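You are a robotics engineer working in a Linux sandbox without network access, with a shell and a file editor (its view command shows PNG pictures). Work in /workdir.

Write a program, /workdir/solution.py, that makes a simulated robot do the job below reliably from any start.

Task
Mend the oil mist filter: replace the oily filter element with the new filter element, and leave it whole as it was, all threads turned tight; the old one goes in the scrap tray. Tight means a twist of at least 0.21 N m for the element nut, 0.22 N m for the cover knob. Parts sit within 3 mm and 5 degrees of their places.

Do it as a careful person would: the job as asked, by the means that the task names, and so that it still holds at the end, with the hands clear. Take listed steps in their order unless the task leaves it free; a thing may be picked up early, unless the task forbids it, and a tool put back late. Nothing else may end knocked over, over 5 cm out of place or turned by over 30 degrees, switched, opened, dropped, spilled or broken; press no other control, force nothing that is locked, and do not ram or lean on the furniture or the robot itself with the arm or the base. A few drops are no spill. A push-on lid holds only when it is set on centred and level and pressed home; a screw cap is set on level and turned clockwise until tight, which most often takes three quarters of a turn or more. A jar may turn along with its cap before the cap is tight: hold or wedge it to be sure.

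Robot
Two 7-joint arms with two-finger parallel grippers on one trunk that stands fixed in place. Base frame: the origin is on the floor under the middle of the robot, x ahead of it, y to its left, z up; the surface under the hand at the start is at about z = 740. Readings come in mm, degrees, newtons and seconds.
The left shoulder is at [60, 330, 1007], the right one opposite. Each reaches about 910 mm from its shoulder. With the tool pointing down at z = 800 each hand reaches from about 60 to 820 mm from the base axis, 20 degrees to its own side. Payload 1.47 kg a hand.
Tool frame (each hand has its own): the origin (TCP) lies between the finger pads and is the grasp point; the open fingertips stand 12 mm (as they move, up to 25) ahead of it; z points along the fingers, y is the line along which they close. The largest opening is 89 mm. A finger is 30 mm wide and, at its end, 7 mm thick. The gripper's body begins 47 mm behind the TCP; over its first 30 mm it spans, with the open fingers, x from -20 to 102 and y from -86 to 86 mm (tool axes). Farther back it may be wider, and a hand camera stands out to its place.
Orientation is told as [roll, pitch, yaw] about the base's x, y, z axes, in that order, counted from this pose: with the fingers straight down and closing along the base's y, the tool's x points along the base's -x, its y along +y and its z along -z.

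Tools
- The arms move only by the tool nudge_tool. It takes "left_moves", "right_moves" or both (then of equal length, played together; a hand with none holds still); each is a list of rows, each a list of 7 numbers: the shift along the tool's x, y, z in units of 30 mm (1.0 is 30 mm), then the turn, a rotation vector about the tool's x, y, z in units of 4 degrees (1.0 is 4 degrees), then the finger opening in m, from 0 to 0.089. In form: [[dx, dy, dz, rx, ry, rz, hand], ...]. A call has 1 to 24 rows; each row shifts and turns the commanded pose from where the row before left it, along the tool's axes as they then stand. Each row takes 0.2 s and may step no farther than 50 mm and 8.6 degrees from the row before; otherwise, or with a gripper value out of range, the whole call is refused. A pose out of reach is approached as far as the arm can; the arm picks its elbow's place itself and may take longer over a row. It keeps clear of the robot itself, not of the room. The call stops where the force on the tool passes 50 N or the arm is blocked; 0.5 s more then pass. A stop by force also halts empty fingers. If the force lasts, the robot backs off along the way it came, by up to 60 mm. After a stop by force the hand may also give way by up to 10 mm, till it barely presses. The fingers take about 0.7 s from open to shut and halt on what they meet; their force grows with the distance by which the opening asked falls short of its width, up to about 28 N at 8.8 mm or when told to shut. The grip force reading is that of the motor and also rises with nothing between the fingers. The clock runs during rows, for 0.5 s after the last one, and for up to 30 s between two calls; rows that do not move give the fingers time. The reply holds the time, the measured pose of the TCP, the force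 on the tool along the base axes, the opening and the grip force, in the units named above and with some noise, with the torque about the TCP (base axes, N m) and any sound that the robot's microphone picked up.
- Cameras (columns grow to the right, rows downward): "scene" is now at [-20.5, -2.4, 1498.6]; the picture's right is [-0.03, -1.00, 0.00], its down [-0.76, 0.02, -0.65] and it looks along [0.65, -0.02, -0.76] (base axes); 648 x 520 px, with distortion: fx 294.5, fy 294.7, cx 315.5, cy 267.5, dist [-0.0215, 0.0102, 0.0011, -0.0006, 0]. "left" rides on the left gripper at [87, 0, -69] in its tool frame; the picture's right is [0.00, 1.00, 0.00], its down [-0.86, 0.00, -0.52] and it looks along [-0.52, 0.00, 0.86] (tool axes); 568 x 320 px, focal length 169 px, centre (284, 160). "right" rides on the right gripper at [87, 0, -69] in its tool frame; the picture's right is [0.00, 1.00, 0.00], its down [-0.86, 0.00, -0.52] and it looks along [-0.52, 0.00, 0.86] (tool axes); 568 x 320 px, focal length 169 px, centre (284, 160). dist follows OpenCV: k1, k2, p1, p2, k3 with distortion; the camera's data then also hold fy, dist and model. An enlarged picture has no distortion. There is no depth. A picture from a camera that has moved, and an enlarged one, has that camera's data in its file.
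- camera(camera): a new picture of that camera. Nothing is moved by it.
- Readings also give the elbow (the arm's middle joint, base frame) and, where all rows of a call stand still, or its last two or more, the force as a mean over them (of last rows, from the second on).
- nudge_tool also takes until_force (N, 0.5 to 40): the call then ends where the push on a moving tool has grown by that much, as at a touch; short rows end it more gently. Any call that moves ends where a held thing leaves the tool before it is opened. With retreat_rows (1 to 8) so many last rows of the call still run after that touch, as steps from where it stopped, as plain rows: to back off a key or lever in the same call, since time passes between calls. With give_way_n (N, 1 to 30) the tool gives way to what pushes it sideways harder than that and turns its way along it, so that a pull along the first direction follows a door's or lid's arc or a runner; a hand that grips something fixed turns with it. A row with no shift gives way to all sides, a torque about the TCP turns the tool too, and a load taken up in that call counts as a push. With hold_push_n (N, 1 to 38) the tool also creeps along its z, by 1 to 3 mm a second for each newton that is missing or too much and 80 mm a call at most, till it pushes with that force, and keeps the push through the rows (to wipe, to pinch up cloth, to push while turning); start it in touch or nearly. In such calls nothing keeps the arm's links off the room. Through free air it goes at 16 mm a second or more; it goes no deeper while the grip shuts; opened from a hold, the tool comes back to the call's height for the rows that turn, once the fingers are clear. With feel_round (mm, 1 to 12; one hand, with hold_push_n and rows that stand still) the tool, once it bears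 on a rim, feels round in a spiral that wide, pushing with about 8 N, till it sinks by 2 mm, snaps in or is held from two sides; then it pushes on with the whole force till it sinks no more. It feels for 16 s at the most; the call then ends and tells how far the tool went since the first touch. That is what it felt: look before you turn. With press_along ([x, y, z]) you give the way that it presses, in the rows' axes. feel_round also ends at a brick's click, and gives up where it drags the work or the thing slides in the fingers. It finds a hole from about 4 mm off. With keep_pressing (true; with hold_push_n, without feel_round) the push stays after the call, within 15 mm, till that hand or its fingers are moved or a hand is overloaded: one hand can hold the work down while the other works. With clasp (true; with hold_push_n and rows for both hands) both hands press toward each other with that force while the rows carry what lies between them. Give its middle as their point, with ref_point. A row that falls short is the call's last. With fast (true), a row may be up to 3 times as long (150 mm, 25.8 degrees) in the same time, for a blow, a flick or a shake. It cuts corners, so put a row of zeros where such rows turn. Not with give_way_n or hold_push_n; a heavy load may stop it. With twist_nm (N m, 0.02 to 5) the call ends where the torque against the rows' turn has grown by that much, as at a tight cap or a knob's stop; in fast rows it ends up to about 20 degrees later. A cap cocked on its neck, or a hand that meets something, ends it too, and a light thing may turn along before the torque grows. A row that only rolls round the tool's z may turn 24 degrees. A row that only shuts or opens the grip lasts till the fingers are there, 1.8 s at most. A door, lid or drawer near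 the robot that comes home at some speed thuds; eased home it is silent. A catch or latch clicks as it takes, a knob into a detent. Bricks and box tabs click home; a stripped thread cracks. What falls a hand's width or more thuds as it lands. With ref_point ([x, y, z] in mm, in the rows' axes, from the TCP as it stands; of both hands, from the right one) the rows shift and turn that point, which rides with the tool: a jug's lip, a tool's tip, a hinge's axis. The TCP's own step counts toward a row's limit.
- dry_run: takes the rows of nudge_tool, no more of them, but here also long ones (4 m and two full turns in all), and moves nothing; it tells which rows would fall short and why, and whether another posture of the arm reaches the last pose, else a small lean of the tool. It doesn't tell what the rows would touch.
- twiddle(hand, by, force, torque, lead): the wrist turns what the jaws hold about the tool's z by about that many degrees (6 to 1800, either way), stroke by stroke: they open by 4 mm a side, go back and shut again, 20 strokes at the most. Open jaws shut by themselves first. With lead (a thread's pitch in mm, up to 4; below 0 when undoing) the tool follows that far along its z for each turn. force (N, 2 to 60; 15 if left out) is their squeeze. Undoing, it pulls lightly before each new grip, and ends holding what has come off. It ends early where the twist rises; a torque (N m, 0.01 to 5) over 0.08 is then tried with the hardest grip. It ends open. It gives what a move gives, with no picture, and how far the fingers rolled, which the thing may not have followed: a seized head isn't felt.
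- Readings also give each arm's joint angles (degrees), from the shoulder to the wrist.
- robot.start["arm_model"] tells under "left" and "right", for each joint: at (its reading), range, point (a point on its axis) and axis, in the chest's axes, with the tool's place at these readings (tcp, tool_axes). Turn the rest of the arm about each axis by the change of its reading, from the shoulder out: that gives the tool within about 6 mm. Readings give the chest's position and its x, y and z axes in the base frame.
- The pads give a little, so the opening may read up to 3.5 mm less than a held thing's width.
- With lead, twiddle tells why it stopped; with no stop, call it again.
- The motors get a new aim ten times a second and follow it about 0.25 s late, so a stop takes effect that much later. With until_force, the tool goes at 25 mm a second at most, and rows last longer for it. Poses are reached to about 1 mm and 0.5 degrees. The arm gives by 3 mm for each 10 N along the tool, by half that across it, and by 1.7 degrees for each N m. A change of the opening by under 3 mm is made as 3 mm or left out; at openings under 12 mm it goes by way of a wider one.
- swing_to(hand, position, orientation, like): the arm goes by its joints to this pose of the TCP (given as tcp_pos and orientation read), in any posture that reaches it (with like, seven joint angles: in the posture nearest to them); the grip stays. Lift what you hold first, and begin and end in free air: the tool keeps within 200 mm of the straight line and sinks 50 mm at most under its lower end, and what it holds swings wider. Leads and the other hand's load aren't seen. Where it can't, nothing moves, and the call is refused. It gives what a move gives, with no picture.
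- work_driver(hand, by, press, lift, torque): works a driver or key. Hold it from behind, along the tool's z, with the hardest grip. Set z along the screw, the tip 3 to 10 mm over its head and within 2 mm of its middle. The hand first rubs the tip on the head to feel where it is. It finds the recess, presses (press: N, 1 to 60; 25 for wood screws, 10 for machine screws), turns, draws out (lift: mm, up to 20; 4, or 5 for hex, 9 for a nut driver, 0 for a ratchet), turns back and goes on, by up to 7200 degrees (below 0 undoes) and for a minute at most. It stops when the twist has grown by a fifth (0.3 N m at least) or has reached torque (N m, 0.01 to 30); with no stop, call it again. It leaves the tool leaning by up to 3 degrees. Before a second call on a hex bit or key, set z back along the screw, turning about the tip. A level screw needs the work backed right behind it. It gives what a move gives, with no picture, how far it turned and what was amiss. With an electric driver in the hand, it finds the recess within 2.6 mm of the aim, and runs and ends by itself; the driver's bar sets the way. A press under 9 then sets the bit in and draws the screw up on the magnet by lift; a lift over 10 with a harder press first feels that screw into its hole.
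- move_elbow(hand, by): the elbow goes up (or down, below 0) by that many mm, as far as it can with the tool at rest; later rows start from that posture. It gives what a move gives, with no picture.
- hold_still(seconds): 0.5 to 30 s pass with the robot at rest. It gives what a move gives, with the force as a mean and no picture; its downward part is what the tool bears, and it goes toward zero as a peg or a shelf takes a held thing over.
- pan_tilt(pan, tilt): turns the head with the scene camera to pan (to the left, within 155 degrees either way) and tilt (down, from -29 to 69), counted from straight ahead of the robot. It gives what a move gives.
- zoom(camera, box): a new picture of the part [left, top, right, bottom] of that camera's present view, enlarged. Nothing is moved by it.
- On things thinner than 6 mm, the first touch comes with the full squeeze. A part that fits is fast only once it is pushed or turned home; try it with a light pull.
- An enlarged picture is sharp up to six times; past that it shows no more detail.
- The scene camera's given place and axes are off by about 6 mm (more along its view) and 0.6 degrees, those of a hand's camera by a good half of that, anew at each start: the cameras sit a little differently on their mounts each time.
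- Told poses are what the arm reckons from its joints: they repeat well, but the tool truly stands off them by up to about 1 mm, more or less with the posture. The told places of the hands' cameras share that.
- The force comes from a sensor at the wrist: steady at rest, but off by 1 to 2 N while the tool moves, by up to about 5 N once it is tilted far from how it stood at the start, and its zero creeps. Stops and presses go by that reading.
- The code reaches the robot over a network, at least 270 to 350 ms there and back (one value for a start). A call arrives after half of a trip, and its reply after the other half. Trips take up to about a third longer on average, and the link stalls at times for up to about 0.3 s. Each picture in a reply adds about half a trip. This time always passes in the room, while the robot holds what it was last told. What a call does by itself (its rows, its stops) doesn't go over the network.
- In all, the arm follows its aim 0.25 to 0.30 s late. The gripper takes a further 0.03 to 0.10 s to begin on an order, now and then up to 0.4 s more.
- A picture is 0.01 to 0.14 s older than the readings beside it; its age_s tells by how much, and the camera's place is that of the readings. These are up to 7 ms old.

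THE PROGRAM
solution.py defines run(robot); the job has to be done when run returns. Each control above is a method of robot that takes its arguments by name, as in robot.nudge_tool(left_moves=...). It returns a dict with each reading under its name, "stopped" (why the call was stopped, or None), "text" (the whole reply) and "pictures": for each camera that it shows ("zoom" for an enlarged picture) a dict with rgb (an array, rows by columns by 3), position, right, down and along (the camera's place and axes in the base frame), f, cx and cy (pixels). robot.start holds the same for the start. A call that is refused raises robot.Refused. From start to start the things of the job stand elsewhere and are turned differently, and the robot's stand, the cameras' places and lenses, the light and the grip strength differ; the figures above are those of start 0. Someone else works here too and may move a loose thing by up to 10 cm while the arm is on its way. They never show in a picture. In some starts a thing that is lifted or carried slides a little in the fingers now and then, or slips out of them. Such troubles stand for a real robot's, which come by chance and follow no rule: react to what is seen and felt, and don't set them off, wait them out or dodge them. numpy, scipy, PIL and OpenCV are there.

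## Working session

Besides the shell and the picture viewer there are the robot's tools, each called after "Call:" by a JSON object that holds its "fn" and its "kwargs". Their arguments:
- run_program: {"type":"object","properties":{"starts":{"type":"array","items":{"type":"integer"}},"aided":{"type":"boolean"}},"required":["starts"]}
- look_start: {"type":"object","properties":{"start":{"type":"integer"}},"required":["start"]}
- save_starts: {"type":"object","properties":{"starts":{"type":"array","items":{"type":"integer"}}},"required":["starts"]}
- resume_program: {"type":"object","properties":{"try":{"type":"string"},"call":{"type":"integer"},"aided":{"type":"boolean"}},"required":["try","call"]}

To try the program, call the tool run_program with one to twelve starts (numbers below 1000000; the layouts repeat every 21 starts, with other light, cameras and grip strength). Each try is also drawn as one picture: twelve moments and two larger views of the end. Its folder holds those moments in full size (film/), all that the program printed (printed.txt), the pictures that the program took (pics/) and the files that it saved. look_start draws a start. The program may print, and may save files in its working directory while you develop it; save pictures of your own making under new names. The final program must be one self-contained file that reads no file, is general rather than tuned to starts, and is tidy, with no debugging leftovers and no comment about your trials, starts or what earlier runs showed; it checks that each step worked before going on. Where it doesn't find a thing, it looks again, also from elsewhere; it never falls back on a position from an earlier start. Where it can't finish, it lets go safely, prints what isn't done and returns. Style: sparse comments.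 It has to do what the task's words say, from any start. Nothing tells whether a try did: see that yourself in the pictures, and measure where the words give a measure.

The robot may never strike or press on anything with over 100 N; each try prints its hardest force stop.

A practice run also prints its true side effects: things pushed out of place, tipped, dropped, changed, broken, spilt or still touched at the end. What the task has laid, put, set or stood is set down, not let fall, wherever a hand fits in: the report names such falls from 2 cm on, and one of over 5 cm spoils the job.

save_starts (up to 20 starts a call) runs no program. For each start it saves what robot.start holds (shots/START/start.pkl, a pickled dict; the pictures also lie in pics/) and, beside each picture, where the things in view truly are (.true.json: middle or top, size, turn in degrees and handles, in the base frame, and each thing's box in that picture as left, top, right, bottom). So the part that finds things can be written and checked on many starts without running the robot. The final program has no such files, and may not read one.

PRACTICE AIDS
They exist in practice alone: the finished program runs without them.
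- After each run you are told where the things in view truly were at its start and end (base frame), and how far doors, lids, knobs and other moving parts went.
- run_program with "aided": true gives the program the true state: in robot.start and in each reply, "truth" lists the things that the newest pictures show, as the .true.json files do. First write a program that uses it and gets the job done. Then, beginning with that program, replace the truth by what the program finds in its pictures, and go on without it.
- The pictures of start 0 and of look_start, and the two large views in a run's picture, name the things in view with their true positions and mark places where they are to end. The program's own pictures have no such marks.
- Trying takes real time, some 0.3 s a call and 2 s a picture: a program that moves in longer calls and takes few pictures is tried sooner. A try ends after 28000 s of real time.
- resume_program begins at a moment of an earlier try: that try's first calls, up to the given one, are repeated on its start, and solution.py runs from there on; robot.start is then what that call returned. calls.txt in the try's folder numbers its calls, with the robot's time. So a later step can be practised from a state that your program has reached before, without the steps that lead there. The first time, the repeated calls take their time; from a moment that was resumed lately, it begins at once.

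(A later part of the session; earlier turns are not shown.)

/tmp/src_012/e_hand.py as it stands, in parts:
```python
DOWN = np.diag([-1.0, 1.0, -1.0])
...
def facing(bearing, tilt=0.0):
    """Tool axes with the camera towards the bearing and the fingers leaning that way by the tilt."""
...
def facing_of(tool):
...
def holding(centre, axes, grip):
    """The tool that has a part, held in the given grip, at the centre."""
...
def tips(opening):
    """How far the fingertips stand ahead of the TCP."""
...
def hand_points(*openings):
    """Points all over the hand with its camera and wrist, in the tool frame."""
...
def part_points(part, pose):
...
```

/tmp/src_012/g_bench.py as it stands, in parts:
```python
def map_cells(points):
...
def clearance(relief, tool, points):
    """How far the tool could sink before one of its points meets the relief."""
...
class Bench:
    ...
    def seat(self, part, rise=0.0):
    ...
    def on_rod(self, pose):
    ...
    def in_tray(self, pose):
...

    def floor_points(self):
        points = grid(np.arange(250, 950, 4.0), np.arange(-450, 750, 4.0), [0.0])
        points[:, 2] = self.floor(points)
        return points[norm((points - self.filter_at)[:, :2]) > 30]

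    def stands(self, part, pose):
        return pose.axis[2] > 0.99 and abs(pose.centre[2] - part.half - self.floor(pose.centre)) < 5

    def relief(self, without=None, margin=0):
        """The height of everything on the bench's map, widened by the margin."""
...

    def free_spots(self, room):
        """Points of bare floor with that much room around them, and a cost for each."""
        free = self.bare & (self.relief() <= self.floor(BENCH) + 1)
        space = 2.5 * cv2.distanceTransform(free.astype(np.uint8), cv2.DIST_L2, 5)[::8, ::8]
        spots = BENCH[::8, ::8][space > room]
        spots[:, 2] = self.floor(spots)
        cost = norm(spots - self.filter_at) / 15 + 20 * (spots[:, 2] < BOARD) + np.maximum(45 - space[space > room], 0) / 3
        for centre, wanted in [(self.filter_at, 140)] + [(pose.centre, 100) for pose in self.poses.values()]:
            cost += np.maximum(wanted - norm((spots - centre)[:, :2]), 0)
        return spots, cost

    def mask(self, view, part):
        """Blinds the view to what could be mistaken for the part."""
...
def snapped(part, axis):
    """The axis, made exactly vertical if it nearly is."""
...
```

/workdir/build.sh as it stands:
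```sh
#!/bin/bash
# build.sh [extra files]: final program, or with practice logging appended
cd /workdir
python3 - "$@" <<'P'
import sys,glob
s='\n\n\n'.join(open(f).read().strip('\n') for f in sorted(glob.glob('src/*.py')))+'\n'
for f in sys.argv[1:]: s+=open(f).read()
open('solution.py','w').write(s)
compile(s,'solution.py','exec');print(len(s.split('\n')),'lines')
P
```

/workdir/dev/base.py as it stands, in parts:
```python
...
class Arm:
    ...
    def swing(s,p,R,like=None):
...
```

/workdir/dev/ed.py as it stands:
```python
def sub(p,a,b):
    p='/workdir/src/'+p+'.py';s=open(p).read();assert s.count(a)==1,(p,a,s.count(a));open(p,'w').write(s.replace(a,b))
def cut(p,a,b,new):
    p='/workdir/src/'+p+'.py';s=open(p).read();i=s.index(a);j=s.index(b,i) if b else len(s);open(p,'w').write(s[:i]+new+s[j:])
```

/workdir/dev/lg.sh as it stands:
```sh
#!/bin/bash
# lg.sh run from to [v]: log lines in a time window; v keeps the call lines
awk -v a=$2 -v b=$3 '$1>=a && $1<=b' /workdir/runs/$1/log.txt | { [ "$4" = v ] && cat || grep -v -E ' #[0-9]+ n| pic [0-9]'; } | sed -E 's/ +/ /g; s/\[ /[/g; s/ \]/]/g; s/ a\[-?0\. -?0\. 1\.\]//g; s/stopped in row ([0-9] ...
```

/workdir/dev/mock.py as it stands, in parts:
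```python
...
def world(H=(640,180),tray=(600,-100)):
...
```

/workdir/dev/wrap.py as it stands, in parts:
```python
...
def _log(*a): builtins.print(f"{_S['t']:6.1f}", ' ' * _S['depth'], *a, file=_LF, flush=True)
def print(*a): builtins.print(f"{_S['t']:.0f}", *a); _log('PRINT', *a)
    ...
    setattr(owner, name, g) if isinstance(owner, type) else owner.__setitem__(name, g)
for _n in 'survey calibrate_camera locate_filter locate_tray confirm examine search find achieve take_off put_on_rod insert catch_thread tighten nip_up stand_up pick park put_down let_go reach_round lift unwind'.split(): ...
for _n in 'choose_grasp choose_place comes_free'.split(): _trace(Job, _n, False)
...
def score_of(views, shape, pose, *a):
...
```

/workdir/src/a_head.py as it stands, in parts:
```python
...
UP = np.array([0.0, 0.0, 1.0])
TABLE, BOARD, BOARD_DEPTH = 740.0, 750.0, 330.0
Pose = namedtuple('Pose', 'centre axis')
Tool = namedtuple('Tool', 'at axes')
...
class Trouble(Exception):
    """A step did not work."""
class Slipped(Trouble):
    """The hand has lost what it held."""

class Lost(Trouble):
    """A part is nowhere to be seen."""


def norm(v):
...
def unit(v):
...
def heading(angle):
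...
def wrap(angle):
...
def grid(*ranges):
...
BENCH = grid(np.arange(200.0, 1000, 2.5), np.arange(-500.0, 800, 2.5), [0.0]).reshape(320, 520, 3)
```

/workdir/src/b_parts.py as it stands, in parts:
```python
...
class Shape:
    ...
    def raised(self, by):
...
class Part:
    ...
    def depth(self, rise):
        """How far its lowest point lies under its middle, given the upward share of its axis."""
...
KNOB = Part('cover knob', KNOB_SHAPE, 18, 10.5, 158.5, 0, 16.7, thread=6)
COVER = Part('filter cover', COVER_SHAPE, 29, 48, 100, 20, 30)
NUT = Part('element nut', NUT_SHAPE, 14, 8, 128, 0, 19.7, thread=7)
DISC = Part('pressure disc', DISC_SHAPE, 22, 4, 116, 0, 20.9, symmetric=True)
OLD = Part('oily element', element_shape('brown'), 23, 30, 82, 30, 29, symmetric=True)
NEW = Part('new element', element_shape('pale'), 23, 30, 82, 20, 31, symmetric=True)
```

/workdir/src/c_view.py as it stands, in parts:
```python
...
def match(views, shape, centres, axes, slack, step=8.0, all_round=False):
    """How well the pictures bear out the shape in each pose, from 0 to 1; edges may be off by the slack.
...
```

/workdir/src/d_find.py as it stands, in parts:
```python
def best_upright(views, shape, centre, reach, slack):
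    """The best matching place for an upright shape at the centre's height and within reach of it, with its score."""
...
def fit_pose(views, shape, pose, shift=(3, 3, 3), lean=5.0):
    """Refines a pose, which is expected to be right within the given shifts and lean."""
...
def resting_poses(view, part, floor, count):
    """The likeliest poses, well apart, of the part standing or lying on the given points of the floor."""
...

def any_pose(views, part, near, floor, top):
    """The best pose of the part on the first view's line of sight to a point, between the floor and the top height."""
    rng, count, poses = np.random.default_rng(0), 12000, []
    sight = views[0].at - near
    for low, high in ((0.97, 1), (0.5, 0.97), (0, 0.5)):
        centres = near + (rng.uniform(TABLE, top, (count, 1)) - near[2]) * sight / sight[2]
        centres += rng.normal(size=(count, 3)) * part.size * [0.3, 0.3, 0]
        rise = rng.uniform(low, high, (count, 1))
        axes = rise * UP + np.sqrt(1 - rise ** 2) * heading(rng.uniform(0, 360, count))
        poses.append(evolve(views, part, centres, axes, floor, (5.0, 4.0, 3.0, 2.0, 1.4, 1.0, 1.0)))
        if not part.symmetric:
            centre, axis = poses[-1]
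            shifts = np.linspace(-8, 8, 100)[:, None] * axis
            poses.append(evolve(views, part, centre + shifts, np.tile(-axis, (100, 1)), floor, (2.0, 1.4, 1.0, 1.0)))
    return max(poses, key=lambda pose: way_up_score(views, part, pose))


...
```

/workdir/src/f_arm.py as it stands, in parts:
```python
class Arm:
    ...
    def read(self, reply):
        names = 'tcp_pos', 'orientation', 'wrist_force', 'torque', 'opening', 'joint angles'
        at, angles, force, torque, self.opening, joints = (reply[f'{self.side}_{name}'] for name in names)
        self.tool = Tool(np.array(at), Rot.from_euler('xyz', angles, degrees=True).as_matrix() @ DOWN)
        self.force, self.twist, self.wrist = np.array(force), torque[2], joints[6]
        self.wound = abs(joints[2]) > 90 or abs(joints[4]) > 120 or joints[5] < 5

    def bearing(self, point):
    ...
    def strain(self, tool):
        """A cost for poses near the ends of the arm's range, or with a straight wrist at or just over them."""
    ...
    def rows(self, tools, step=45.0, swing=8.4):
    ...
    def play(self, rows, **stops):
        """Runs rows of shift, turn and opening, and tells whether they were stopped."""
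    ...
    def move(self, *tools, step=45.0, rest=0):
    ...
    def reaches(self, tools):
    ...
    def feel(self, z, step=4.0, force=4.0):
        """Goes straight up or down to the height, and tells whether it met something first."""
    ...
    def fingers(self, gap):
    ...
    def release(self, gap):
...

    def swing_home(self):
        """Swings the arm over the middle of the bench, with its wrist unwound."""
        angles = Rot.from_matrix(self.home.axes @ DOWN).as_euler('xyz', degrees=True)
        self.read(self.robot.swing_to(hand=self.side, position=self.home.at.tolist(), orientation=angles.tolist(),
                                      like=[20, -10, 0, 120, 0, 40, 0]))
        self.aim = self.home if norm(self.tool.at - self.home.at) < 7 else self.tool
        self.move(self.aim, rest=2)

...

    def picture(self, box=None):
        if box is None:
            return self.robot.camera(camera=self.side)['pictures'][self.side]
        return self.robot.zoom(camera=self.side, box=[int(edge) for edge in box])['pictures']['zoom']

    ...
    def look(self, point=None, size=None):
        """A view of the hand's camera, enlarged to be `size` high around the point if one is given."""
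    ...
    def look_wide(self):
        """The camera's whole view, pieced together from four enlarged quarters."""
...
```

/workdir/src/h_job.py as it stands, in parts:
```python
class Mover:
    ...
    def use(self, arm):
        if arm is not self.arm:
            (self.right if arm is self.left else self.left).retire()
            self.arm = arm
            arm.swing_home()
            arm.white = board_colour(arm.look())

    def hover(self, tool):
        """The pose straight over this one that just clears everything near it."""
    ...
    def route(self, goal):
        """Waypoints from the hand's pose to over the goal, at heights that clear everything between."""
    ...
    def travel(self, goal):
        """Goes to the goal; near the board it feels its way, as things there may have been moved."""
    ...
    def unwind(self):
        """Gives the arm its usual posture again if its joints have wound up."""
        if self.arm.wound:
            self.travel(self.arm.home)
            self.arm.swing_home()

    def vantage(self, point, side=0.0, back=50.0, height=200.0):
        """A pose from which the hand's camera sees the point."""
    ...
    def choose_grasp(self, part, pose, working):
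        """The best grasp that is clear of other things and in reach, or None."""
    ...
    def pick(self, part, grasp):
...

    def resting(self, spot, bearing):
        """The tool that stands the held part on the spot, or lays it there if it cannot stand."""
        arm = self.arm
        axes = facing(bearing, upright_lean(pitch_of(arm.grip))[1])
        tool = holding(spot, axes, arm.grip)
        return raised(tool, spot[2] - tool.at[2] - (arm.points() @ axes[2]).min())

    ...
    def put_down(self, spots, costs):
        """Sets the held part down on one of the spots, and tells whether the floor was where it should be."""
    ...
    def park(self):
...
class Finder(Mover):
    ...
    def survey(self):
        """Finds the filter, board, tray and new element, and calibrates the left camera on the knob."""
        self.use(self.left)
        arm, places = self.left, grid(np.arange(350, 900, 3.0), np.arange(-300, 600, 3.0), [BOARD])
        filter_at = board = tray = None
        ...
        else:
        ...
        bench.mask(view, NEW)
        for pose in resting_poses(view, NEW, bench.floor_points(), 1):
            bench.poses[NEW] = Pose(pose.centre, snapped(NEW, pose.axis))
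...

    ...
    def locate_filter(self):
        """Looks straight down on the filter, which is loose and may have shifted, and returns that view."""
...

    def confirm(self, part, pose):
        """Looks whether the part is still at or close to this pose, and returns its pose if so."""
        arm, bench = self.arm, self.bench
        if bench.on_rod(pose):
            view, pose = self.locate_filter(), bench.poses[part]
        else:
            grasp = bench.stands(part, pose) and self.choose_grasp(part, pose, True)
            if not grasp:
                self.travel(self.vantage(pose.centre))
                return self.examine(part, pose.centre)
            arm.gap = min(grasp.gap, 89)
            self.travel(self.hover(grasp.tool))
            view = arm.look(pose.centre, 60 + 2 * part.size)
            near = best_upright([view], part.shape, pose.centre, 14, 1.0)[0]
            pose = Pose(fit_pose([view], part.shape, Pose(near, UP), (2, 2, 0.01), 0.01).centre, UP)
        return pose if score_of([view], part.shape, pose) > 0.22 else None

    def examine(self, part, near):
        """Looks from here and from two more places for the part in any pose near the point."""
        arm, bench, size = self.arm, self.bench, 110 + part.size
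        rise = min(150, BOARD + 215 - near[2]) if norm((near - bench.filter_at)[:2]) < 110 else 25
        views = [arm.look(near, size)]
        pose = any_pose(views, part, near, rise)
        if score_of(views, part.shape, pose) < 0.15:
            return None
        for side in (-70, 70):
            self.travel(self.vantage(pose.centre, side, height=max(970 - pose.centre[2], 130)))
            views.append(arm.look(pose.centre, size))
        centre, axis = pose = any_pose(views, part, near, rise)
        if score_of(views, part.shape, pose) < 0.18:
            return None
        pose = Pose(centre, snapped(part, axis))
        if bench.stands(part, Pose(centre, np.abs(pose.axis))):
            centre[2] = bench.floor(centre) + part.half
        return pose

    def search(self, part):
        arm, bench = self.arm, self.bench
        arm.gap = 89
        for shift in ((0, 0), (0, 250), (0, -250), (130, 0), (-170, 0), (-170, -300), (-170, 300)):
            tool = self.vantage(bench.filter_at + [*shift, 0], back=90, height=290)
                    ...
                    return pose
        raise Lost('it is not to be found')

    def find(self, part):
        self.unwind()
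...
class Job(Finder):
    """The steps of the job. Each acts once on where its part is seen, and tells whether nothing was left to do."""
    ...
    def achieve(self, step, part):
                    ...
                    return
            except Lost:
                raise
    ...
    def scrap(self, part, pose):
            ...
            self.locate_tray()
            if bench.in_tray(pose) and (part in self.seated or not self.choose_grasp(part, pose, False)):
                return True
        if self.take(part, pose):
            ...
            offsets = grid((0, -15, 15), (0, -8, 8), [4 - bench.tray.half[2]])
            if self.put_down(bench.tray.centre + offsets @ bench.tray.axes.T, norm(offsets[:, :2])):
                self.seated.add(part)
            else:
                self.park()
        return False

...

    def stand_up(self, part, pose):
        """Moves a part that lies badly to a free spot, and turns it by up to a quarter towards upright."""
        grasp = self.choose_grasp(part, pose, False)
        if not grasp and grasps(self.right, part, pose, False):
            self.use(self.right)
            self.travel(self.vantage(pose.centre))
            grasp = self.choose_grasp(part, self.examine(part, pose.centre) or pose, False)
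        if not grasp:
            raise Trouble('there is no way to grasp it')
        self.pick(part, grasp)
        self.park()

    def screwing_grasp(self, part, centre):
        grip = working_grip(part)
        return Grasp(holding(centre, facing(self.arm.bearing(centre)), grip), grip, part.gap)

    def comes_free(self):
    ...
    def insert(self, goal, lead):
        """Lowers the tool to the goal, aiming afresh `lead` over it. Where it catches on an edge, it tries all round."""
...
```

```bash
cd /workdir && python3 - <<'E'
exec(open('dev/ed.py').read())
sub('d_find','''def any_pose(views, part, near, floor, top):
    """The best pose of the part on the first view's line of sight to a point, between the floor and the top height."""
    rng, count, poses = np.random.default_rng(0), 12000, []
    sight = views[0].at - near
''','''def any_pose(views, part, near, bench):
    """The best pose of the part: on its seat, or on the first view's line of sight to a point."""
    rng, count, poses = np.random.default_rng(0), 12000, [fit_pose(views, part.shape, bench.seat(part, part.thread))]
    sight, floor = views[0].at - near, bench.floor
    top = BOARD + 215 if norm((near - bench.filter_at)[:2]) < 110 else BOARD + 70
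''')
cut('g_bench','    def floor_points','    def stands','''    def perches(self):
        """Points all over the table, well off the walls, on top of whatever is there."""
        points = self.board.centre + grid(np.arange(-580, 580, 4.0), np.arange(-420, 300, 4.0), [0]) @ self.board.axes.T
        points[:, 2] = self.relief()[map_cells(points)]
        return points

''')
sub('g_bench','''    def free_spots(self, room):
        """Points of bare floor with that much room around them, and a cost for each."""
        free = self.bare & (self.relief() <= self.floor(BENCH) + 1)
        space = 2.5 * cv2.distanceTransform(free.astype(np.uint8), cv2.DIST_L2, 5)[::8, ::8]
''','''    def space(self, without=None):
        """How much bare floor there is around each point of the bench's map."""
        free = self.bare & (self.relief(without) <= self.floor(BENCH) + 1)
        return 2.5 * cv2.distanceTransform(free.astype(np.uint8), cv2.DIST_L2, 5)

    def free_spots(self, room):
        """Points of bare floor with that much room around them, and a cost for each."""
        space = self.space()[::8, ::8]
''')
open('src/g_bench.py','a').write('''

def sweeps(arm, part, pose, bench):
    """Pushes with the shut fingers that take the part along a free lane, as start and end; the best come first."""
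    others, everything, space, hand = bench.relief(without=part), bench.relief(), bench.space(part), hand_points(0)
    foot, found = pose.centre[2] - part.depth(pose.axis[2]), []
    for way, side, tilt, offset in grid(np.arange(0, 360, 15), (-90, 90), (0, 20, 40), (0, -5, 5, -10, 10)):
        ahead, across, axes = heading(way), heading(way + 90), facing(way + side, tilt)
        lane = pose.centre + grid(np.arange(10, 80, 5), (-0.3 * part.girth, 0.3 * part.girth)) @ [ahead, across]
        tip = Tool(pose.centre + offset * across - tips(0) * axes[:, 2], axes)
        tip = raised(tip, foot + 3.5 - tip.at[2] - (hand @ axes[2]).min())
        path = [Tool(tip.at + along * ahead, axes) for along in np.linspace(-part.size - 15, 45, 6)]
        cost = max(arm.strain(path[0]), arm.strain(path[-1])) + abs(offset) + tilt / 5 - min(space[map_cells(lane[-1])], 50)
        if cost < np.inf and others[map_cells(lane)].max() < foot + 5 and clearance(everything, path[0], hand) > 0:
            found += [(cost, path[0], path[-1])] if all(clearance(others, tool, hand) > 0 for tool in path) else []
    return [option[1:] for option in sorted(found, key=lambda option: option[0])]
''')
sub('h_job','bench.floor_points(), 1)','bench.perches(), 1)')
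cut('h_job','    def confirm(','    def find(','''    def confirm(self, part, pose):
        """Looks whether the part is still at or close to this pose, and returns its pose if so."""
        arm, bench = self.arm, self.bench
        if bench.on_rod(pose):
            view, pose = self.locate_filter(), bench.poses[part]
            return pose if score_of([view], part.shape, pose) > 0.22 else None
        grasp = bench.stands(part, pose) and self.choose_grasp(part, pose, True)
        if grasp:
            arm.gap = min(grasp.gap, 89)
            self.travel(self.hover(grasp.tool))
            view = arm.look(pose.centre, 60 + 2 * part.size)
            near = best_upright([view], part.shape, pose.centre, 14, 1.0)[0]
            seen = Pose(fit_pose([view], part.shape, Pose(near, UP), (2, 2, 0.01), 0.01).centre, UP)
            if score_of([view], part.shape, seen) > (0.33 if part is COVER else 0.41):
                return seen
        self.travel(self.vantage(pose.centre))
        return self.examine(part, pose.centre, 0.22)

    def examine(self, part, near, enough):
        """Looks from here and from two more places for the part in any pose near the point."""
        arm, bench, size = self.arm, self.bench, 110 + part.size
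        views = [arm.look(near, size)]
        pose = any_pose(views, part, near, bench)
        if score_of(views, part.shape, pose, True) < 0.6 * enough:
            return None
        for side in (-70, 70):
            self.travel(self.vantage(pose.centre, side, height=max(970 - pose.centre[2], 130)))
            views.append(arm.look(pose.centre, size))
        centre, axis = pose = any_pose(views, part, pose.centre, bench)
        if score_of(views, part.shape, pose, True) < enough:
            return None
        pose = Pose(centre, snapped(part, axis))
        if bench.stands(part, Pose(centre, np.abs(pose.axis))):
            centre[2] = bench.floor(centre) + part.half
        return pose

    def search(self, part):
        """Looks all over the bench for the part; a second round makes do with a poorer match."""
        arm, bench = self.arm, self.bench
        arm.gap = 89
        for enough in (0.28, 0.22):
            for shift in ((0, 0), (0, 250), (0, -250), (130, 0), (-170, 0), (-170, -300), (-170, 300)):
                tool = self.vantage(bench.filter_at + [*shift, 0], back=90, height=290)
                self.travel(tool)
                view = arm.look_wide()
                bench.mask(view, part)
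                nears = [pose.centre for pose in resting_poses(view, part, bench.perches(), 3)]
                if not any(shift):
                    nears.insert(min(len(nears), 1), bench.seat(part).centre)
                for near in nears:
                    self.travel(tool)
                    pose = self.examine(part, near, enough)
                    if pose:
                        return pose
        raise Lost('it is not to be found')

''')
sub('h_job','''            if bench.in_tray(pose) and (part in self.seated or not self.choose_grasp(part, pose, False)):
''','''            if bench.in_tray(pose):
''')
sub('h_job','''            if self.put_down(bench.tray.centre + offsets @ bench.tray.axes.T, norm(offsets[:, :2])):
                self.seated.add(part)
            else:
                self.park()
''','''            if not self.put_down(bench.tray.centre + offsets @ bench.tray.axes.T, norm(offsets[:, :2])):
                self.park()
''')
cut('h_job','    def stand_up(','    def screwing_grasp','''    def stand_up(self, part, pose):
        """Moves a part that lies badly to a free spot, and turns it by up to a quarter towards upright."""
        for arm in (self.left, self.right):
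            if arm is not self.arm:
                self.use(arm)
                self.travel(self.vantage(pose.centre))
                pose = self.examine(part, pose.centre, 0.22) or pose
            grasp = self.choose_grasp(part, pose, False)
            if grasp:
                self.pick(part, grasp)
                return self.park()
            if self.sweep(part, pose):
                return None
        raise Stuck('there is no way to get at it')

''')
sub('h_job','''    def resting(self, spot, bearing):''','''    def sweep(self, part, pose):
        """Pushes a part that is hemmed in out into the open, and tells whether there was a way to."""
        arm = self.arm
        for start, end in sweeps(arm, part, pose, self.bench)[:12]:
            if arm.reaches([*self.route(start), start, end]):
                arm.gap = 0
                self.travel(self.hover(start))
                if arm.feel(start.at[2], step=3) and arm.tool.at[2] > start.at[2] + 3.5:
                    raise Trouble('the fingers met something on the way to it')
                arm.play(arm.rows([end], 5), until_force=6)
                lead = unit(end.at - start.at)
                pushed = max((arm.tool.at - start.at) @ lead - 8, 0)
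                self.bench.poses[part] = Pose(pose.centre + pushed * lead, pose.axis)
                arm.move(Tool(arm.tool.at - 4 * lead, end.axes))
                arm.move(self.hover(arm.aim), step=25)
                return True
        return False

    def resting(self, spot, bearing):''')
sub('a_head','''class Lost(Trouble):
    """A part is nowhere to be seen."""''','''class Stuck(Trouble):
    """A part cannot be found or reached, so trying again is of no use."""''')
sub('h_job',"raise Lost('it is not","raise Stuck('it is not")
sub('h_job',"except Lost:","except Stuck:")
cut('f_arm','    def swing_home','    def picture','''    def swing(self, tool):
        """Swings the arm to a pose high over the bench, with its joints unwound."""
        angles = Rot.from_matrix(tool.axes @ DOWN).as_euler('xyz', degrees=True)
        self.read(self.robot.swing_to(hand=self.side, position=tool.at.tolist(), orientation=angles.tolist(),
                                      like=[20, -10, 0, 120, 0, 40, 0]))
        self.aim = tool if norm(self.tool.at - tool.at) < 7 else self.tool
        self.move(self.aim, rest=2)

    def retire(self):
        """Takes the hand up and back to its own side."""
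        rest = Tool(np.array([250, 1.36 * self.shoulder[1], 1100]), facing(facing_of(self.aim)))
        self.move(raised(self.aim, max(1000 - self.aim.at[2], 0)))
        self.move(rest)
        if norm(self.tool.at - rest.at) > 60:
            self.swing(Tool(rest.at, facing(self.bearing(rest.at))))

''')
sub('f_arm','self.wound = abs(joints[2]) > 90 or','self.wound = abs(joints[2]) > 90 or joints[3] < 10 or')
sub('h_job','            arm.swing_home()\n            arm.white','            arm.swing(arm.home)\n            arm.white')
sub('h_job','self.arm.swing_home()','self.arm.swing(self.arm.home)')
E
grep -n "Lost\|swing_home\|floor_points" src/*.py dev/wrap.py dev/fault.py
cat > dev/m5.py <<'E'
from mock import *
def sw(j,part,pose):
    j.bench.poses[part]=pose
    t=time.time(); g=j.choose_grasp(part,pose,False); t1=time.time()
    s=[] if g else sweeps(j.arm,part,pose,j.bench)
    return g,s,t1-t,time.time()-t1
j=world((590,180),(640,-150)); j.bench.poses={OLD:j.bench.seat(OLD)}
g,s,*t=sw(j,DISC,Pose(np.array([522.1,215.2,759.9]),unit(np.array([-0.3,0,0.954]))))
print(len(s),t,[(a.at,b.at,round(facing_of(a))) for a,b in s[:3]])
rng=np.random.default_rng(0)
import collections; C=collections.Counter()
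for part,stack in ((DISC,[OLD]),(NUT,[OLD,DISC]),(KNOB,[OLD,DISC,NUT,COVER]),(COVER,[OLD,DISC,NUT]),(NEW,[])):
  for k in range(25):
    j=world((640,180),(600,-60)); b=j.bench; b.poses={p:b.seat(p) for p in stack}
    ax=[UP,-UP,heading(rng.uniform(0,360))][rng.integers(3)] if part is not DISC else UP
    if part.symmetric: ax=np.abs(ax) if abs(ax[2])==1 else ax
    R=b.relief(); d=heading(rng.uniform(0,360))
    for r in range(50,200,2):
        c=b.filter_at+r*d; c[2]=0; pose=Pose(c+UP*(BOARD+part.depth(ax[2])),ax)
        P=part_points(part,pose); h=R[map_cells(P)]
        if h.max()<=BOARD: break
        if h.min()==h.max()==BOARD+11: pose=Pose(pose.centre+11*UP,ax); break
    g,s,*t=sw(j,part,pose); C[part.name,'grasp' if g else 'sweep' if s else 'none']+=1
    if not g and not s: print(part.name,pose.centre-b.filter_at,ax)
print(C)
E
cd dev; time python3 m5.py
```

```text
18 [0.23393845558166504, 0.25531506538391113] [(array([506.5, 177.8, 781.9]), array([506.5, 260.2, 781.9]), 0), (array([511.5, 177.8, 781.9]), array([511.5, 260.2, 781.9]), 0), (array([501.5, 177.8, 781.9]), array([501.5, 260.2, 781.9]), 0)]
element nut [ 40.7 -71.2   8. ] [0. 0. 1.]
Counter({('pressure disc', 'grasp'): 25, ('filter cover', 'grasp'): 25, ('new element', 'grasp'): 25, ('cover knob', 'grasp'): 24, ('element nut', 'grasp'): 20, ('element nut', 'sweep'): 4, ('element nut', 'none'): 1, ('cover knob', 'sweep'): 1})
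real	0m39.099s
user	0m38.217s
sys	0m1.080s
```

```bash
cd /workdir && python3 - <<'E'
exec(open('dev/ed.py').read())
sub('g_bench','''        tip = Tool(pose.centre + offset * across - tips(0) * axes[:, 2], axes)
        tip = raised(tip, foot + 3.5 - tip.at[2] - (hand @ axes[2]).min())
        path = [Tool(tip.at + along * ahead, axes) for along in np.linspace(-part.size - 15, 45, 6)]
''','''        lowest = (hand @ axes[2]).min()
        at = pose.centre + offset * across - axes @ hand[hand @ axes[2] < lowest + 6].mean(0)
        at[2] = foot + 3.5 - lowest
        path = [Tool(at + along * ahead, axes) for along in np.linspace(-part.size - 15, 45, 6)]
''')
sub('h_job','''                arm.move(self.hover(arm.aim), step=25)
                return True
        return False
''','''                arm.move(self.hover(arm.aim), step=25)
                arm.fingers(89)
                return True
        return False
''')
s=open('dev/wrap.py').read().replace('let_go reach_round','let_go sweep reach_round');open('dev/wrap.py','w').write(s)
E
cat > dev/fault2.py <<'E'


_rng = None; _left = {KNOB: 1, NUT: 1, DISC: 2}
_park = Job.park
def _p(self):
    global _rng
    arm = self.arm
    _rng = _rng or np.random.default_rng(int(sum(self.left.robot.start['left_tcp_pos']) * 10) + SEED)
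    if not _left.get(arm.held) or arm.grip.axis[2] > -0.9: return _park(self)
    _left[arm.held] -= 1
    at = self.bench.filter_at + _rng.uniform(50, 80) * heading(_rng.uniform(0, 360))
    tool = self.hover(holding(at, facing(arm.bearing(at) + _rng.uniform(-60, 60)), arm.grip))
    self.travel(tool); arm.feel(tool.at[2] - 15)
    _log('FAULT drop', arm.held.name, at); builtins.print(f"{_S['t']:.0f} FAULT")
    arm.release(arm.opening + 14)
    raise Slipped('dropped')
Job.park = _p
def _sc(self, part, pose): raise Stuck('end of test')
Job.scrap = _sc
SEED = 1
E
./build.sh dev/wrap.py dev/fault2.py; cd dev; python3 m5.py
```

```text
1633 lines
7 [0.24200844764709473, 0.2679018974304199] [(array([512.2, 177.8, 781.9]), array([512.2, 260.2, 781.9]), 0), (array([507.2, 177.8, 781.9]), array([507.2, 260.2, 781.9]), 0), (array([527.9, 255. , 781.9]), array([486.7, 183.7, 781.9]), -30)]
element nut [ 40.7 -71.2   8. ] [0. 0. 1.]
element nut [-42.2  70.3   8. ] [0. 0. 1.]
Counter({('pressure disc', 'grasp'): 25, ('filter cover', 'grasp'): 25, ('new element', 'grasp'): 25, ('cover knob', 'grasp'): 24, ('element nut', 'grasp'): 20, ('element nut', 'sweep'): 3, ('element nut', 'none'): 2, ('cover knob', 'sweep'): 1})
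```

Call:
{"fn": "run_program", "kwargs": {"starts": [0,1,2,3,4,5,6,7,8,9,10,11], "aided": true}}

```text
start 0: the program ran to its end; ended at 542 s after 264 calls; force stops 0; side effects: none; picture: runs/015_start0/film.png
truly, at the start (base frame, mm): new filter element middle [687.0, -18.0, 780.0], turned 30.0 degrees; pressure disc middle [590.0, 180.0, 866.0], turned -90.0 degrees; filter cover middle [590.0, 180.0, 850.0], turned -90.0 degrees; element nut middle [590.0, 180.0, 878.0], turned -90.0 degrees; cover knob middle [590.0, 180.0, 908.0], turned -90.0 degrees; oily filter element middle [590.0, 180.0, 832.0], turned -90.0 degrees; scrap top [535.0, -90.0, 754.0], turned -90.0 degrees; scrap tray middle [535.0, -90.0, 767.0], turned -90.0 degrees
truly, at the end (base frame, mm): new filter element middle [687.0, -18.0, 780.0], turned 30.0 degrees; pressure disc middle [667.0, 172.0, 754.0], turned -64.0 degrees; filter cover middle [581.0, 40.0, 798.0], turned -103.0 degrees; element nut middle [580.0, 420.0, 758.0], turned -53.0 degrees; cover knob middle [577.0, 321.0, 760.0], turned 47.0 degrees; oily filter element middle [590.0, 180.0, 832.0], turned -90.0 degrees; scrap top [535.0, -90.0, 754.0], turned -90.0 degrees
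138 FAULT
139 cover knob: dropped
365 FAULT
366 element nut: dropped
512 FAULT
514 pressure disc: dropped
535 Stopped: end of test. Not done: put the oily element in the scrap tray; fit the new element; fit the pressure disc; fit the element nut; fit the filter cover; fit the cover knob.

start 1: the program ran to its end; ended at 591 s after 268 calls; force stops 0; side effects: mf knob on the floor; picture: runs/015_start1/film.png
truly, at the start (base frame, mm): new filter element middle [732.0, 23.0, 780.0], turned -171.0 degrees; pressure disc middle [590.0, 180.0, 866.0], turned -90.0 degrees; filter cover middle [590.0, 180.0, 850.0], turned -90.0 degrees; element nut middle [590.0, 180.0, 878.0], turned -90.0 degrees; cover knob middle [590.0, 180.0, 908.0], turned -90.0 degrees; oily filter element middle [590.0, 180.0, 832.0], turned -90.0 degrees; scrap top [535.0, -90.0, 754.0], turned -90.0 degrees; scrap tray middle [535.0, -90.0, 767.0], turned -90.0 degrees
truly, at the end (base frame, mm): new filter element middle [732.0, 23.0, 780.0], turned -171.0 degrees; pressure disc middle [590.0, 180.0, 866.0], turned -90.0 degrees; filter cover middle [590.0, 180.0, 850.0], turned -90.0 degrees; element nut middle [590.0, 180.0, 878.0], turned -90.0 degrees; oily filter element middle [590.0, 180.0, 832.0], turned -90.0 degrees; scrap top [535.0, -90.0, 754.0], turned -90.0 degrees
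136 FAULT
138 cover knob: dropped
577 Stopped: there is no way to get at it. Not done: take off the cover knob; take off the filter cover; take off the element nut; take off the pressure disc; put the oily element in the scrap tray; fit the new element; fit the pressure disc; fit the element nut; fit the filter cover; fit the cover knob.

start 2: the program ran to its end; ended at 1070 s after 516 calls; force stops 0; side effects: mf nut on the floor; picture: runs/015_start2/film.png
truly, at the start (base frame, mm): new filter element middle [765.0, -29.0, 780.0], turned 76.0 degrees; pressure disc middle [640.0, 130.0, 866.0], turned -90.0 degrees; filter cover middle [640.0, 130.0, 850.0], turned -90.0 degrees; element nut middle [640.0, 130.0, 878.0], turned -90.0 degrees; cover knob middle [640.0, 130.0, 908.0], turned -90.0 degrees; oily filter element middle [640.0, 130.0, 832.0], turned -90.0 degrees; scrap top [585.0, -140.0, 754.0], turned -90.0 degrees
truly, at the end (base frame, mm): new filter element middle [770.0, -28.0, 780.0], turned 77.0 degrees; pressure disc middle [640.0, 131.0, 866.0], turned -90.0 degrees; filter cover middle [554.0, 9.0, 798.0], turned 63.0 degrees; cover knob middle [578.0, 261.0, 760.0], turned 170.0 degrees; oily filter element middle [640.0, 131.0, 832.0], turned -90.0 degrees; scrap top [585.0, -142.0, 754.0], turned -90.0 degrees
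142 FAULT
143 cover knob: dropped
322 filter cover: it slipped out of the fingers
592 FAULT
593 element nut: dropped
1060 Stopped: it is not to be found. Not done: take off the element nut; take off the pressure disc; put the oily element in the scrap tray; fit the new element; fit the pressure disc; fit the element nut; fit the filter cover; fit the cover knob.

start 3: the program ran to its end; ended at 653 s after 321 calls; force stops 0; side effects: none; picture: runs/015_start3/film.png
truly, at the start (base frame, mm): new filter element middle [731.0, -13.0, 780.0], turned 150.0 degrees; pressure disc middle [590.0, 180.0, 866.0], turned -90.0 degrees; filter cover middle [590.0, 180.0, 850.0], turned -90.0 degrees; element nut middle [590.0, 180.0, 878.0], turned -90.0 degrees; cover knob middle [590.0, 180.0, 908.0], turned -90.0 degrees; oily filter element middle [590.0, 180.0, 832.0], turned -90.0 degrees; scrap top [535.0, -90.0, 754.0], turned -90.0 degrees; scrap tray middle [535.0, -90.0, 767.0], turned -90.0 degrees; mist filter housing middle [590.0, 180.0, 828.0], turned -90.0 degrees
truly, at the end (base frame, mm): new filter element middle [731.0, -13.0, 780.0], turned 150.0 degrees; pressure disc middle [515.0, 281.0, 754.0], turned -121.0 degrees; filter cover middle [582.0, 39.0, 798.0], turned -103.0 degrees; element nut middle [659.0, 300.0, 758.0], turned -95.0 degrees; cover knob middle [558.0, 321.0, 760.0], turned -58.0 degrees; oily filter element middle [590.0, 180.0, 832.0], turned -90.0 degrees; scrap top [535.0, -90.0, 754.0], turned -90.0 degrees
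136 FAULT
138 cover knob: dropped
425 FAULT
426 element nut: dropped
572 FAULT
573 pressure disc: dropped
624 FAULT
625 pressure disc: dropped
646 Stopped: end of test. Not done: put the oily element in the scrap tray; fit the new element; fit the pressure disc; fit the element nut; fit the filter cover; fit the cover knob.

start 4: the program ran to its end; ended at 204 s after 91 calls; force stops 0; side effects: none; picture: runs/015_start4/film.png
truly, at the start (base frame, mm): new filter element middle [808.0, -9.0, 780.0], turned 155.0 degrees; pressure disc middle [690.0, 130.0, 866.0], turned -90.0 degrees; filter cover middle [690.0, 130.0, 850.0], turned -90.0 degrees; element nut middle [690.0, 130.0, 878.0], turned -90.0 degrees; cover knob middle [690.0, 130.0, 908.0], turned -90.0 degrees; oily filter element middle [690.0, 130.0, 832.0], turned -90.0 degrees; scrap top [635.0, -140.0, 754.0], turned -90.0 degrees; scrap tray middle [635.0, -140.0, 767.0], turned -90.0 degrees
truly, at the end (base frame, mm): new filter element middle [808.0, -9.0, 780.0], turned 155.0 degrees; pressure disc middle [690.0, 130.0, 866.0], turned -90.0 degrees; filter cover middle [690.0, 130.0, 850.0], turned -90.0 degrees; element nut middle [690.0, 130.0, 878.0], turned -90.0 degrees; cover knob middle [785.0, 28.0, 760.0], turned 112.0 degrees; oily filter element middle [690.0, 130.0, 832.0], turned -90.0 degrees; scrap top [635.0, -140.0, 754.0], turned -90.0 degrees
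141 FAULT
143 cover knob: dropped
190 Stopped: there is no way to get at it. Not done: take off the cover knob; take off the filter cover; take off the element nut; take off the pressure disc; put the oily element in the scrap tray; fit the new element; fit the pressure disc; fit the element nut; fit the filter cover; fit the cover knob.

start 5: the program ran to its end; ended at 202 s after 90 calls; force stops 0; side effects: none; picture: runs/015_start5/film.png
truly, at the start (base frame, mm): new filter element middle [691.0, 147.0, 780.0], turned -95.0 degrees; pressure disc middle [590.0, 180.0, 866.0], turned -90.0 degrees; filter cover middle [590.0, 180.0, 850.0], turned -90.0 degrees; element nut middle [590.0, 180.0, 878.0], turned -90.0 degrees; cover knob middle [590.0, 180.0, 908.0], turned -90.0 degrees; oily filter element middle [590.0, 180.0, 832.0], turned -90.0 degrees; scrap top [535.0, -90.0, 754.0], turned -90.0 degrees; scrap tray middle [535.0, -90.0, 767.0], turned -90.0 degrees; mist filter housing middle [590.0, 180.0, 828.0], turned -90.0 degrees
truly, at the end (base frame, mm): new filter element middle [694.0, 149.0, 780.0], turned -98.0 degrees; pressure disc middle [590.0, 180.0, 866.0], turned -90.0 degrees; filter cover middle [590.0, 180.0, 850.0], turned -90.0 degrees; element nut middle [590.0, 180.0, 878.0], turned -90.0 degrees; cover knob middle [657.0, 143.0, 768.0], turned -85.0 degrees; oily filter element middle [590.0, 180.0, 832.0], turned -90.0 degrees; scrap top [535.0, -90.0, 754.0], turned -90.0 degrees
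140 FAULT
142 cover knob: dropped
187 Stopped: there is no way to get at it. Not done: take off the cover knob; take off the filter cover; take off the element nut; take off the pressure disc; put the oily element in the scrap tray; fit the new element; fit the pressure disc; fit the element nut; fit the filter cover; fit the cover knob.

start 6: the program ran to its end; ended at 833 s after 379 calls; force stops 0; side effects: none; picture: runs/015_start6/film.png
truly, at the start (base frame, mm): new filter element middle [679.0, 34.0, 780.0], turned -26.0 degrees; pressure disc middle [590.0, 180.0, 866.0], turned -90.0 degrees; filter cover middle [590.0, 180.0, 850.0], turned -90.0 degrees; element nut middle [590.0, 180.0, 878.0], turned -90.0 degrees; cover knob middle [590.0, 180.0, 908.0], turned -90.0 degrees; oily filter element middle [590.0, 180.0, 832.0], turned -90.0 degrees; scrap top [535.0, -90.0, 754.0], turned -90.0 degrees; scrap tray middle [535.0, -90.0, 767.0], turned -90.0 degrees
truly, at the end (base frame, mm): new filter element middle [679.0, 34.0, 780.0], turned -26.0 degrees; pressure disc middle [591.0, 180.0, 866.0], turned -90.0 degrees; filter cover middle [561.0, 40.0, 798.0], turned -104.0 degrees; element nut middle [514.0, 174.0, 758.0], turned 147.0 degrees; cover knob middle [577.0, 320.0, 760.0], turned 89.0 degrees; oily filter element middle [591.0, 180.0, 832.0], turned -90.0 degrees; scrap top [535.0, -90.0, 754.0], turned -90.0 degrees
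134 FAULT
135 cover knob: dropped
428 FAULT
430 element nut: dropped
461 element nut: the fingers met something on the way to it
492 element nut: the fingers met something on the way to it
522 element nut: the fingers met something on the way to it
551 element nut: the fingers met something on the way to it
581 element nut: the fingers met something on the way to it
611 element nut: the fingers met something on the way to it
641 element nut: the fingers met something on the way to it
671 element nut: the fingers met something on the way to it
703 element nut: the fingers met something on the way to it
733 element nut: the fingers met something on the way to it
763 element nut: the fingers met something on the way to it
794 element nut: the fingers met something on the way to it
824 element nut: the fingers met something on the way to it
827 Stopped: it keeps going wrong. Not done: take off the element nut; take off the pressure disc; put the oily element in the scrap tray; fit the new element; fit the pressure disc; fit the element nut; fit the filter cover; fit the cover knob.

start 7: the program ran to its end; ended at 577 s after 282 calls; force stops 0; side effects: none; picture: runs/015_start7/film.png
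truly, at the start (base frame, mm): new filter element middle [729.0, -124.0, 780.0], turned 20.0 degrees; pressure disc middle [590.0, 80.0, 866.0], turned -90.0 degrees; filter cover middle [590.0, 80.0, 850.0], turned -90.0 degrees; element nut middle [590.0, 80.0, 878.0], turned -90.0 degrees; cover knob middle [590.0, 80.0, 908.0], turned -90.0 degrees; oily filter element middle [590.0, 80.0, 832.0], turned -90.0 degrees; scrap top [539.0, -106.0, 754.0], turned -73.0 degrees; scrap tray middle [539.0, -106.0, 767.0], turned -73.0 degrees; mist filter housing middle [590.0, 80.0, 828.0], turned -90.0 degrees
truly, at the end (base frame, mm): new filter element middle [729.0, -124.0, 780.0], turned 20.0 degrees; pressure disc middle [676.0, 39.0, 754.0], turned 136.0 degrees; filter cover middle [660.0, 200.0, 798.0], turned -77.0 degrees; element nut middle [641.0, 320.0, 758.0], turned -152.0 degrees; cover knob middle [562.0, 240.0, 760.0], turned -33.0 degrees; oily filter element middle [590.0, 80.0, 832.0], turned -90.0 degrees; scrap top [539.0, -106.0, 754.0], turned -73.0 degrees
136 FAULT
137 cover knob: dropped
406 FAULT
407 element nut: dropped
496 FAULT
497 pressure disc: dropped
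546 FAULT
547 pressure disc: dropped
570 Stopped: end of test. Not done: put the oily element in the scrap tray; fit the new element; fit the pressure disc; fit the element nut; fit the filter cover; fit the cover knob.

start 8: the program ran to its end; ended at 748 s after 354 calls; force stops 0; side effects: none; picture: runs/015_start8/film.png
truly, at the start (base frame, mm): new filter element middle [815.0, -27.0, 780.0], turned 41.0 degrees; pressure disc middle [690.0, 180.0, 866.0], turned -90.0 degrees; filter cover middle [690.0, 180.0, 850.0], turned -90.0 degrees; element nut middle [690.0, 180.0, 878.0], turned -90.0 degrees; cover knob middle [690.0, 180.0, 908.0], turned -90.0 degrees; oily filter element middle [690.0, 180.0, 832.0], turned -90.0 degrees; scrap top [646.0, 16.0, 754.0], turned 25.0 degrees; mist filter housing middle [690.0, 180.0, 828.0], turned -90.0 degrees
truly, at the end (base frame, mm): new filter element middle [815.0, -26.0, 780.0], turned 41.0 degrees; pressure disc middle [655.0, 122.0, 764.0], turned -71.0 degrees; filter cover middle [640.0, 421.0, 798.0], turned -65.0 degrees; element nut middle [618.0, 520.0, 758.0], turned -128.0 degrees; cover knob middle [639.0, 321.0, 760.0], turned 171.0 degrees; oily filter element middle [690.0, 181.0, 832.0], turned -90.0 degrees; scrap top [646.0, 16.0, 754.0], turned 25.0 degrees
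137 FAULT
138 cover knob: dropped
448 FAULT
449 element nut: dropped
647 FAULT
648 pressure disc: dropped
698 FAULT
700 pressure disc: dropped
737 Stopped: there is no way to get at it. Not done: take off the pressure disc; put the oily element in the scrap tray; fit the new element; fit the pressure disc; fit the element nut; fit the filter cover; fit the cover knob.

start 9: the program ran to its end; ended at 678 s after 327 calls; force stops 0; side effects: none; picture: runs/015_start9/film.png
truly, at the start (base frame, mm): new filter element middle [725.0, -49.0, 780.0], turned 8.0 degrees; pressure disc middle [590.0, 80.0, 866.0], turned -90.0 degrees; filter cover middle [590.0, 80.0, 850.0], turned -90.0 degrees; element nut middle [590.0, 80.0, 878.0], turned -90.0 degrees; cover knob middle [590.0, 80.0, 908.0], turned -90.0 degrees; oily filter element middle [590.0, 80.0, 832.0], turned -90.0 degrees; scrap top [544.0, -102.0, 754.0], turned -176.0 degrees; mist filter housing middle [590.0, 80.0, 828.0], turned -90.0 degrees; scrap tray middle [544.0, -102.0, 767.0], turned -176.0 degrees; mist filter kit board middle [620.0, 80.0, 749.0], turned -90.0 degrees
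truly, at the end (base frame, mm): new filter element middle [725.0, -49.0, 780.0], turned 8.0 degrees; pressure disc middle [589.0, 80.0, 866.0], turned -90.0 degrees; filter cover middle [640.0, 219.0, 798.0], turned -76.0 degrees; element nut middle [661.0, 108.0, 758.0], turned 71.0 degrees; cover knob middle [721.0, 125.0, 760.0], turned -70.0 degrees; oily filter element middle [589.0, 80.0, 832.0], turned -90.0 degrees; scrap top [544.0, -102.0, 754.0], turned -176.0 degrees
145 FAULT
146 cover knob: dropped
318 FAULT
319 element nut: dropped
352 element nut: the fingers met something on the way to it
378 element nut: the fingers met something on the way to it
403 element nut: the fingers met something on the way to it
429 element nut: the fingers met something on the way to it
457 element nut: the fingers met something on the way to it
482 element nut: the fingers met something on the way to it
508 element nut: the fingers met something on the way to it
533 element nut: the fingers met something on the way to it
559 element nut: the fingers met something on the way to it
584 element nut: the fingers met something on the way to it
609 element nut: the fingers met something on the way to it
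638 element nut: the fingers met something on the way to it
665 element nut: the fingers met something on the way to it
669 Stopped: it keeps going wrong. Not done: take off the element nut; take off the pressure disc; put the oily element in the scrap tray; fit the new element; fit the pressure disc; fit the element nut; fit the filter cover; fit the cover knob.

start 10: the program ran to its end; ended at 977 s after 445 calls; force stops 0; side effects: none; picture: runs/015_start10/film.png
truly, at the start (base frame, mm): new filter element middle [691.0, -56.0, 780.0], turned -114.0 degrees; pressure disc middle [690.0, 80.0, 866.0], turned -90.0 degrees; filter cover middle [690.0, 80.0, 850.0], turned -90.0 degrees; element nut middle [690.0, 80.0, 878.0], turned -90.0 degrees; cover knob middle [690.0, 80.0, 908.0], turned -90.0 degrees; oily filter element middle [690.0, 80.0, 832.0], turned -90.0 degrees; scrap top [635.0, -190.0, 754.0], turned -90.0 degrees
truly, at the end (base frame, mm): new filter element middle [690.0, -69.0, 780.0], turned -124.0 degrees; pressure disc middle [690.0, 80.0, 866.0], turned -90.0 degrees; filter cover middle [690.0, 80.0, 850.0], turned -90.0 degrees; element nut middle [690.0, 80.0, 878.0], turned -90.0 degrees; cover knob middle [1075.0, -299.0, 758.0], turned -32.0 degrees; oily filter element middle [690.0, 80.0, 832.0], turned -90.0 degrees; scrap top [635.0, -190.0, 754.0], turned -90.0 degrees
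140 FAULT
141 cover knob: dropped
657 cover knob: the fingers did not close on it
963 Stopped: there is no way to get at it. Not done: take off the cover knob; take off the filter cover; take off the element nut; take off the pressure disc; put the oily element in the scrap tray; fit the new element; fit the pressure disc; fit the element nut; fit the filter cover; fit the cover knob.

start 11: the program ran to its end; ended at 874 s after 404 calls; force stops 0; side effects: none; picture: runs/015_start11/film.png
truly, at the start (base frame, mm): new filter element middle [777.0, -41.0, 780.0], turned 18.0 degrees; pressure disc middle [640.0, 130.0, 866.0], turned -90.0 degrees; filter cover middle [640.0, 130.0, 850.0], turned -90.0 degrees; element nut middle [640.0, 130.0, 878.0], turned -90.0 degrees; cover knob middle [640.0, 130.0, 908.0], turned -90.0 degrees; oily filter element middle [640.0, 130.0, 832.0], turned -90.0 degrees; scrap top [585.0, -140.0, 754.0], turned -90.0 degrees; scrap tray middle [585.0, -140.0, 767.0], turned -90.0 degrees
truly, at the end (base frame, mm): new filter element middle [777.0, -41.0, 780.0], turned 18.0 degrees; pressure disc middle [789.0, 75.0, 754.0], turned -118.0 degrees; filter cover middle [561.0, 0.0, 798.0], turned -104.0 degrees; element nut middle [659.0, 319.0, 758.0], turned -150.0 degrees; cover knob middle [581.0, 259.0, 760.0], turned -107.0 degrees; oily filter element middle [640.0, 130.0, 832.0], turned -90.0 degrees; scrap top [585.0, -140.0, 754.0], turned -90.0 degrees
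139 FAULT
141 cover knob: dropped
344 FAULT
346 element nut: dropped
450 FAULT
451 pressure disc: dropped
864 Stopped: it keeps going wrong. Not done: take off the pressure disc; put the oily element in the scrap tray; fit the new element; fit the pressure disc; fit the element nut; fit the filter cover; fit the cover knob.
```

```bash
cd /workdir && W=210 dev/lg.sh 015_start6 445 466 | tail -14; echo; W=210 dev/lg.sh 015_start9 338 356 | tail -12; echo; W=210 dev/lg.sh 015_start11 470 545 | grep -v -E "score|any_pose|feel" | head -40; python3 dev/pv.py pics/a.png 015_start6:436:450:examine 015_start9:330:342:examine 015_start8:712:722:examine 015_start11:465:472:examine 015_start5:150:165:examine 015_start4:150:168:examine
```

```text
 445.8 < find -> P[514.1 173.5 758.] TRUE [514.0, 174.0, 758.0] yaw147.0 tilt0 @445.8
 445.8 = choose_grasp element nut P[514.1 173.5 758.] True  TRUE [514.0, 174.0, 758.0] yaw147.0 tilt0 @445.8
 445.8 > stand_up element nut P[514.1 173.5 758.]
 445.8 = choose_grasp element nut P[514.1 173.5 758.] False -> G(T[509.3 172.6 780.] b191 t15 [-10.4 0. 20.] p15 gap44) TRUE [514.0, 174.0, 758.0] yaw147.0 tilt0 @445.8
 445.8 > pick element nut G(T[509.3 172.6 780.] b191 t15 [-10.4 0. 20.] p15 gap44)
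 445.8 > reach_round G(T[509.3 172.6 780.] b191 t15 [-10.4 0. 20.] p15 gap44)
 457.7 = feel 849.41 -> False at [509. 171.9 849.] f[0.5 0.1 -0.2]
 461.4 = feel 780.00 -> True at [509.4 171.2 826.1] f[0.2 0.1 -0.2]
 461.4 PRINT element nut: the fingers met something on the way to it
 461.4 > let_go 
 464.9 > find element nut
 464.9 > unwind 
 464.9 > confirm element nut P[514.1 173.5 758.]
 464.9 = choose_grasp element nut P[514.1 173.5 758.] True  TRUE [514.0, 174.0, 758.0] yaw147.0 tilt0 @445.8

 351.7 = feel 780.00 -> True at [667.1 109.3 822.] f[0.4 -0.2 0.4]
 351.7 PRINT element nut: the fingers met something on the way to it
 351.7 > let_go 
 355.6 > find element nut
 355.6 > unwind 
 355.6 > confirm element nut P[661.7 107.8 758.] a[-0. -0. -1.]

 490.8 < sweep -> True TRUE [769.0, 117.0, 754.0] yaw-132.0 tilt180 @468.8
 490.8 > find pressure disc
 490.8 > unwind 
 490.8 > confirm pressure disc P[749.9 47.2 754.]
 490.8 = choose_grasp pressure disc P[749.9 47.2 754.] True  TRUE [769.0, 117.0, 754.0] yaw-132.0 tilt180 @468.8
 493.2 > examine pressure disc [749.91 47.21 754.] 0.22
 499.6 < examine -> P[762.5 51.2 754.] TRUE [763.0, 51.0, 754.0] yaw-114.0 tilt180 @499.6
 499.6 < confirm -> P[762.5 51.2 754.] TRUE [763.0, 51.0, 754.0] yaw-114.0 tilt180 @499.6
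 499.6 < find -> P[762.5 51.2 754.] TRUE [763.0, 51.0, 754.0] yaw-114.0 tilt180 @499.6
 499.6 = choose_grasp pressure disc P[762.5 51.2 754.] True  TRUE [763.0, 51.0, 754.0] yaw-114.0 tilt180 @499.6
 499.6 > stand_up pressure disc P[762.5 51.2 754.]
 499.6 = choose_grasp pressure disc P[762.5 51.2 754.] False  TRUE [763.0, 51.0, 754.0] yaw-114.0 tilt180 @499.6
 499.6 > sweep pressure disc P[762.5 51.2 754.]
 523.0 < sweep -> True TRUE [763.0, 51.0, 754.0] yaw-114.0 tilt180 @499.6
 523.0 > find pressure disc
 523.0 > unwind 
 523.0 > confirm pressure disc P[781.8 123.4 754.]
 523.0 = choose_grasp pressure disc P[781.8 123.4 754.] True  TRUE [763.0, 51.0, 754.0] yaw-114.0 tilt180 @499.6
 525.4 > examine pressure disc [781.81 123.37 754.] 0.22
 531.7 < examine -> P[790.5 115.7 754.] TRUE [791.0, 116.0, 754.0] yaw-128.0 tilt180 @531.7
 531.7 < confirm -> P[790.5 115.7 754.] TRUE [791.0, 116.0, 754.0] yaw-128.0 tilt180 @531.7
 531.7 < find -> P[790.5 115.7 754.] TRUE [791.0, 116.0, 754.0] yaw-128.0 tilt180 @531.7
 531.7 = choose_grasp pressure disc P[790.5 115.7 754.] True  TRUE [791.0, 116.0, 754.0] yaw-128.0 tilt180 @531.7
 531.7 > stand_up pressure disc P[790.5 115.7 754.]
 531.7 = choose_grasp pressure disc P[790.5 115.7 754.] False  TRUE [791.0, 116.0, 754.0] yaw-128.0 tilt180 @531.7
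 531.7 > sweep pressure disc P[790.5 115.7 754.]
```

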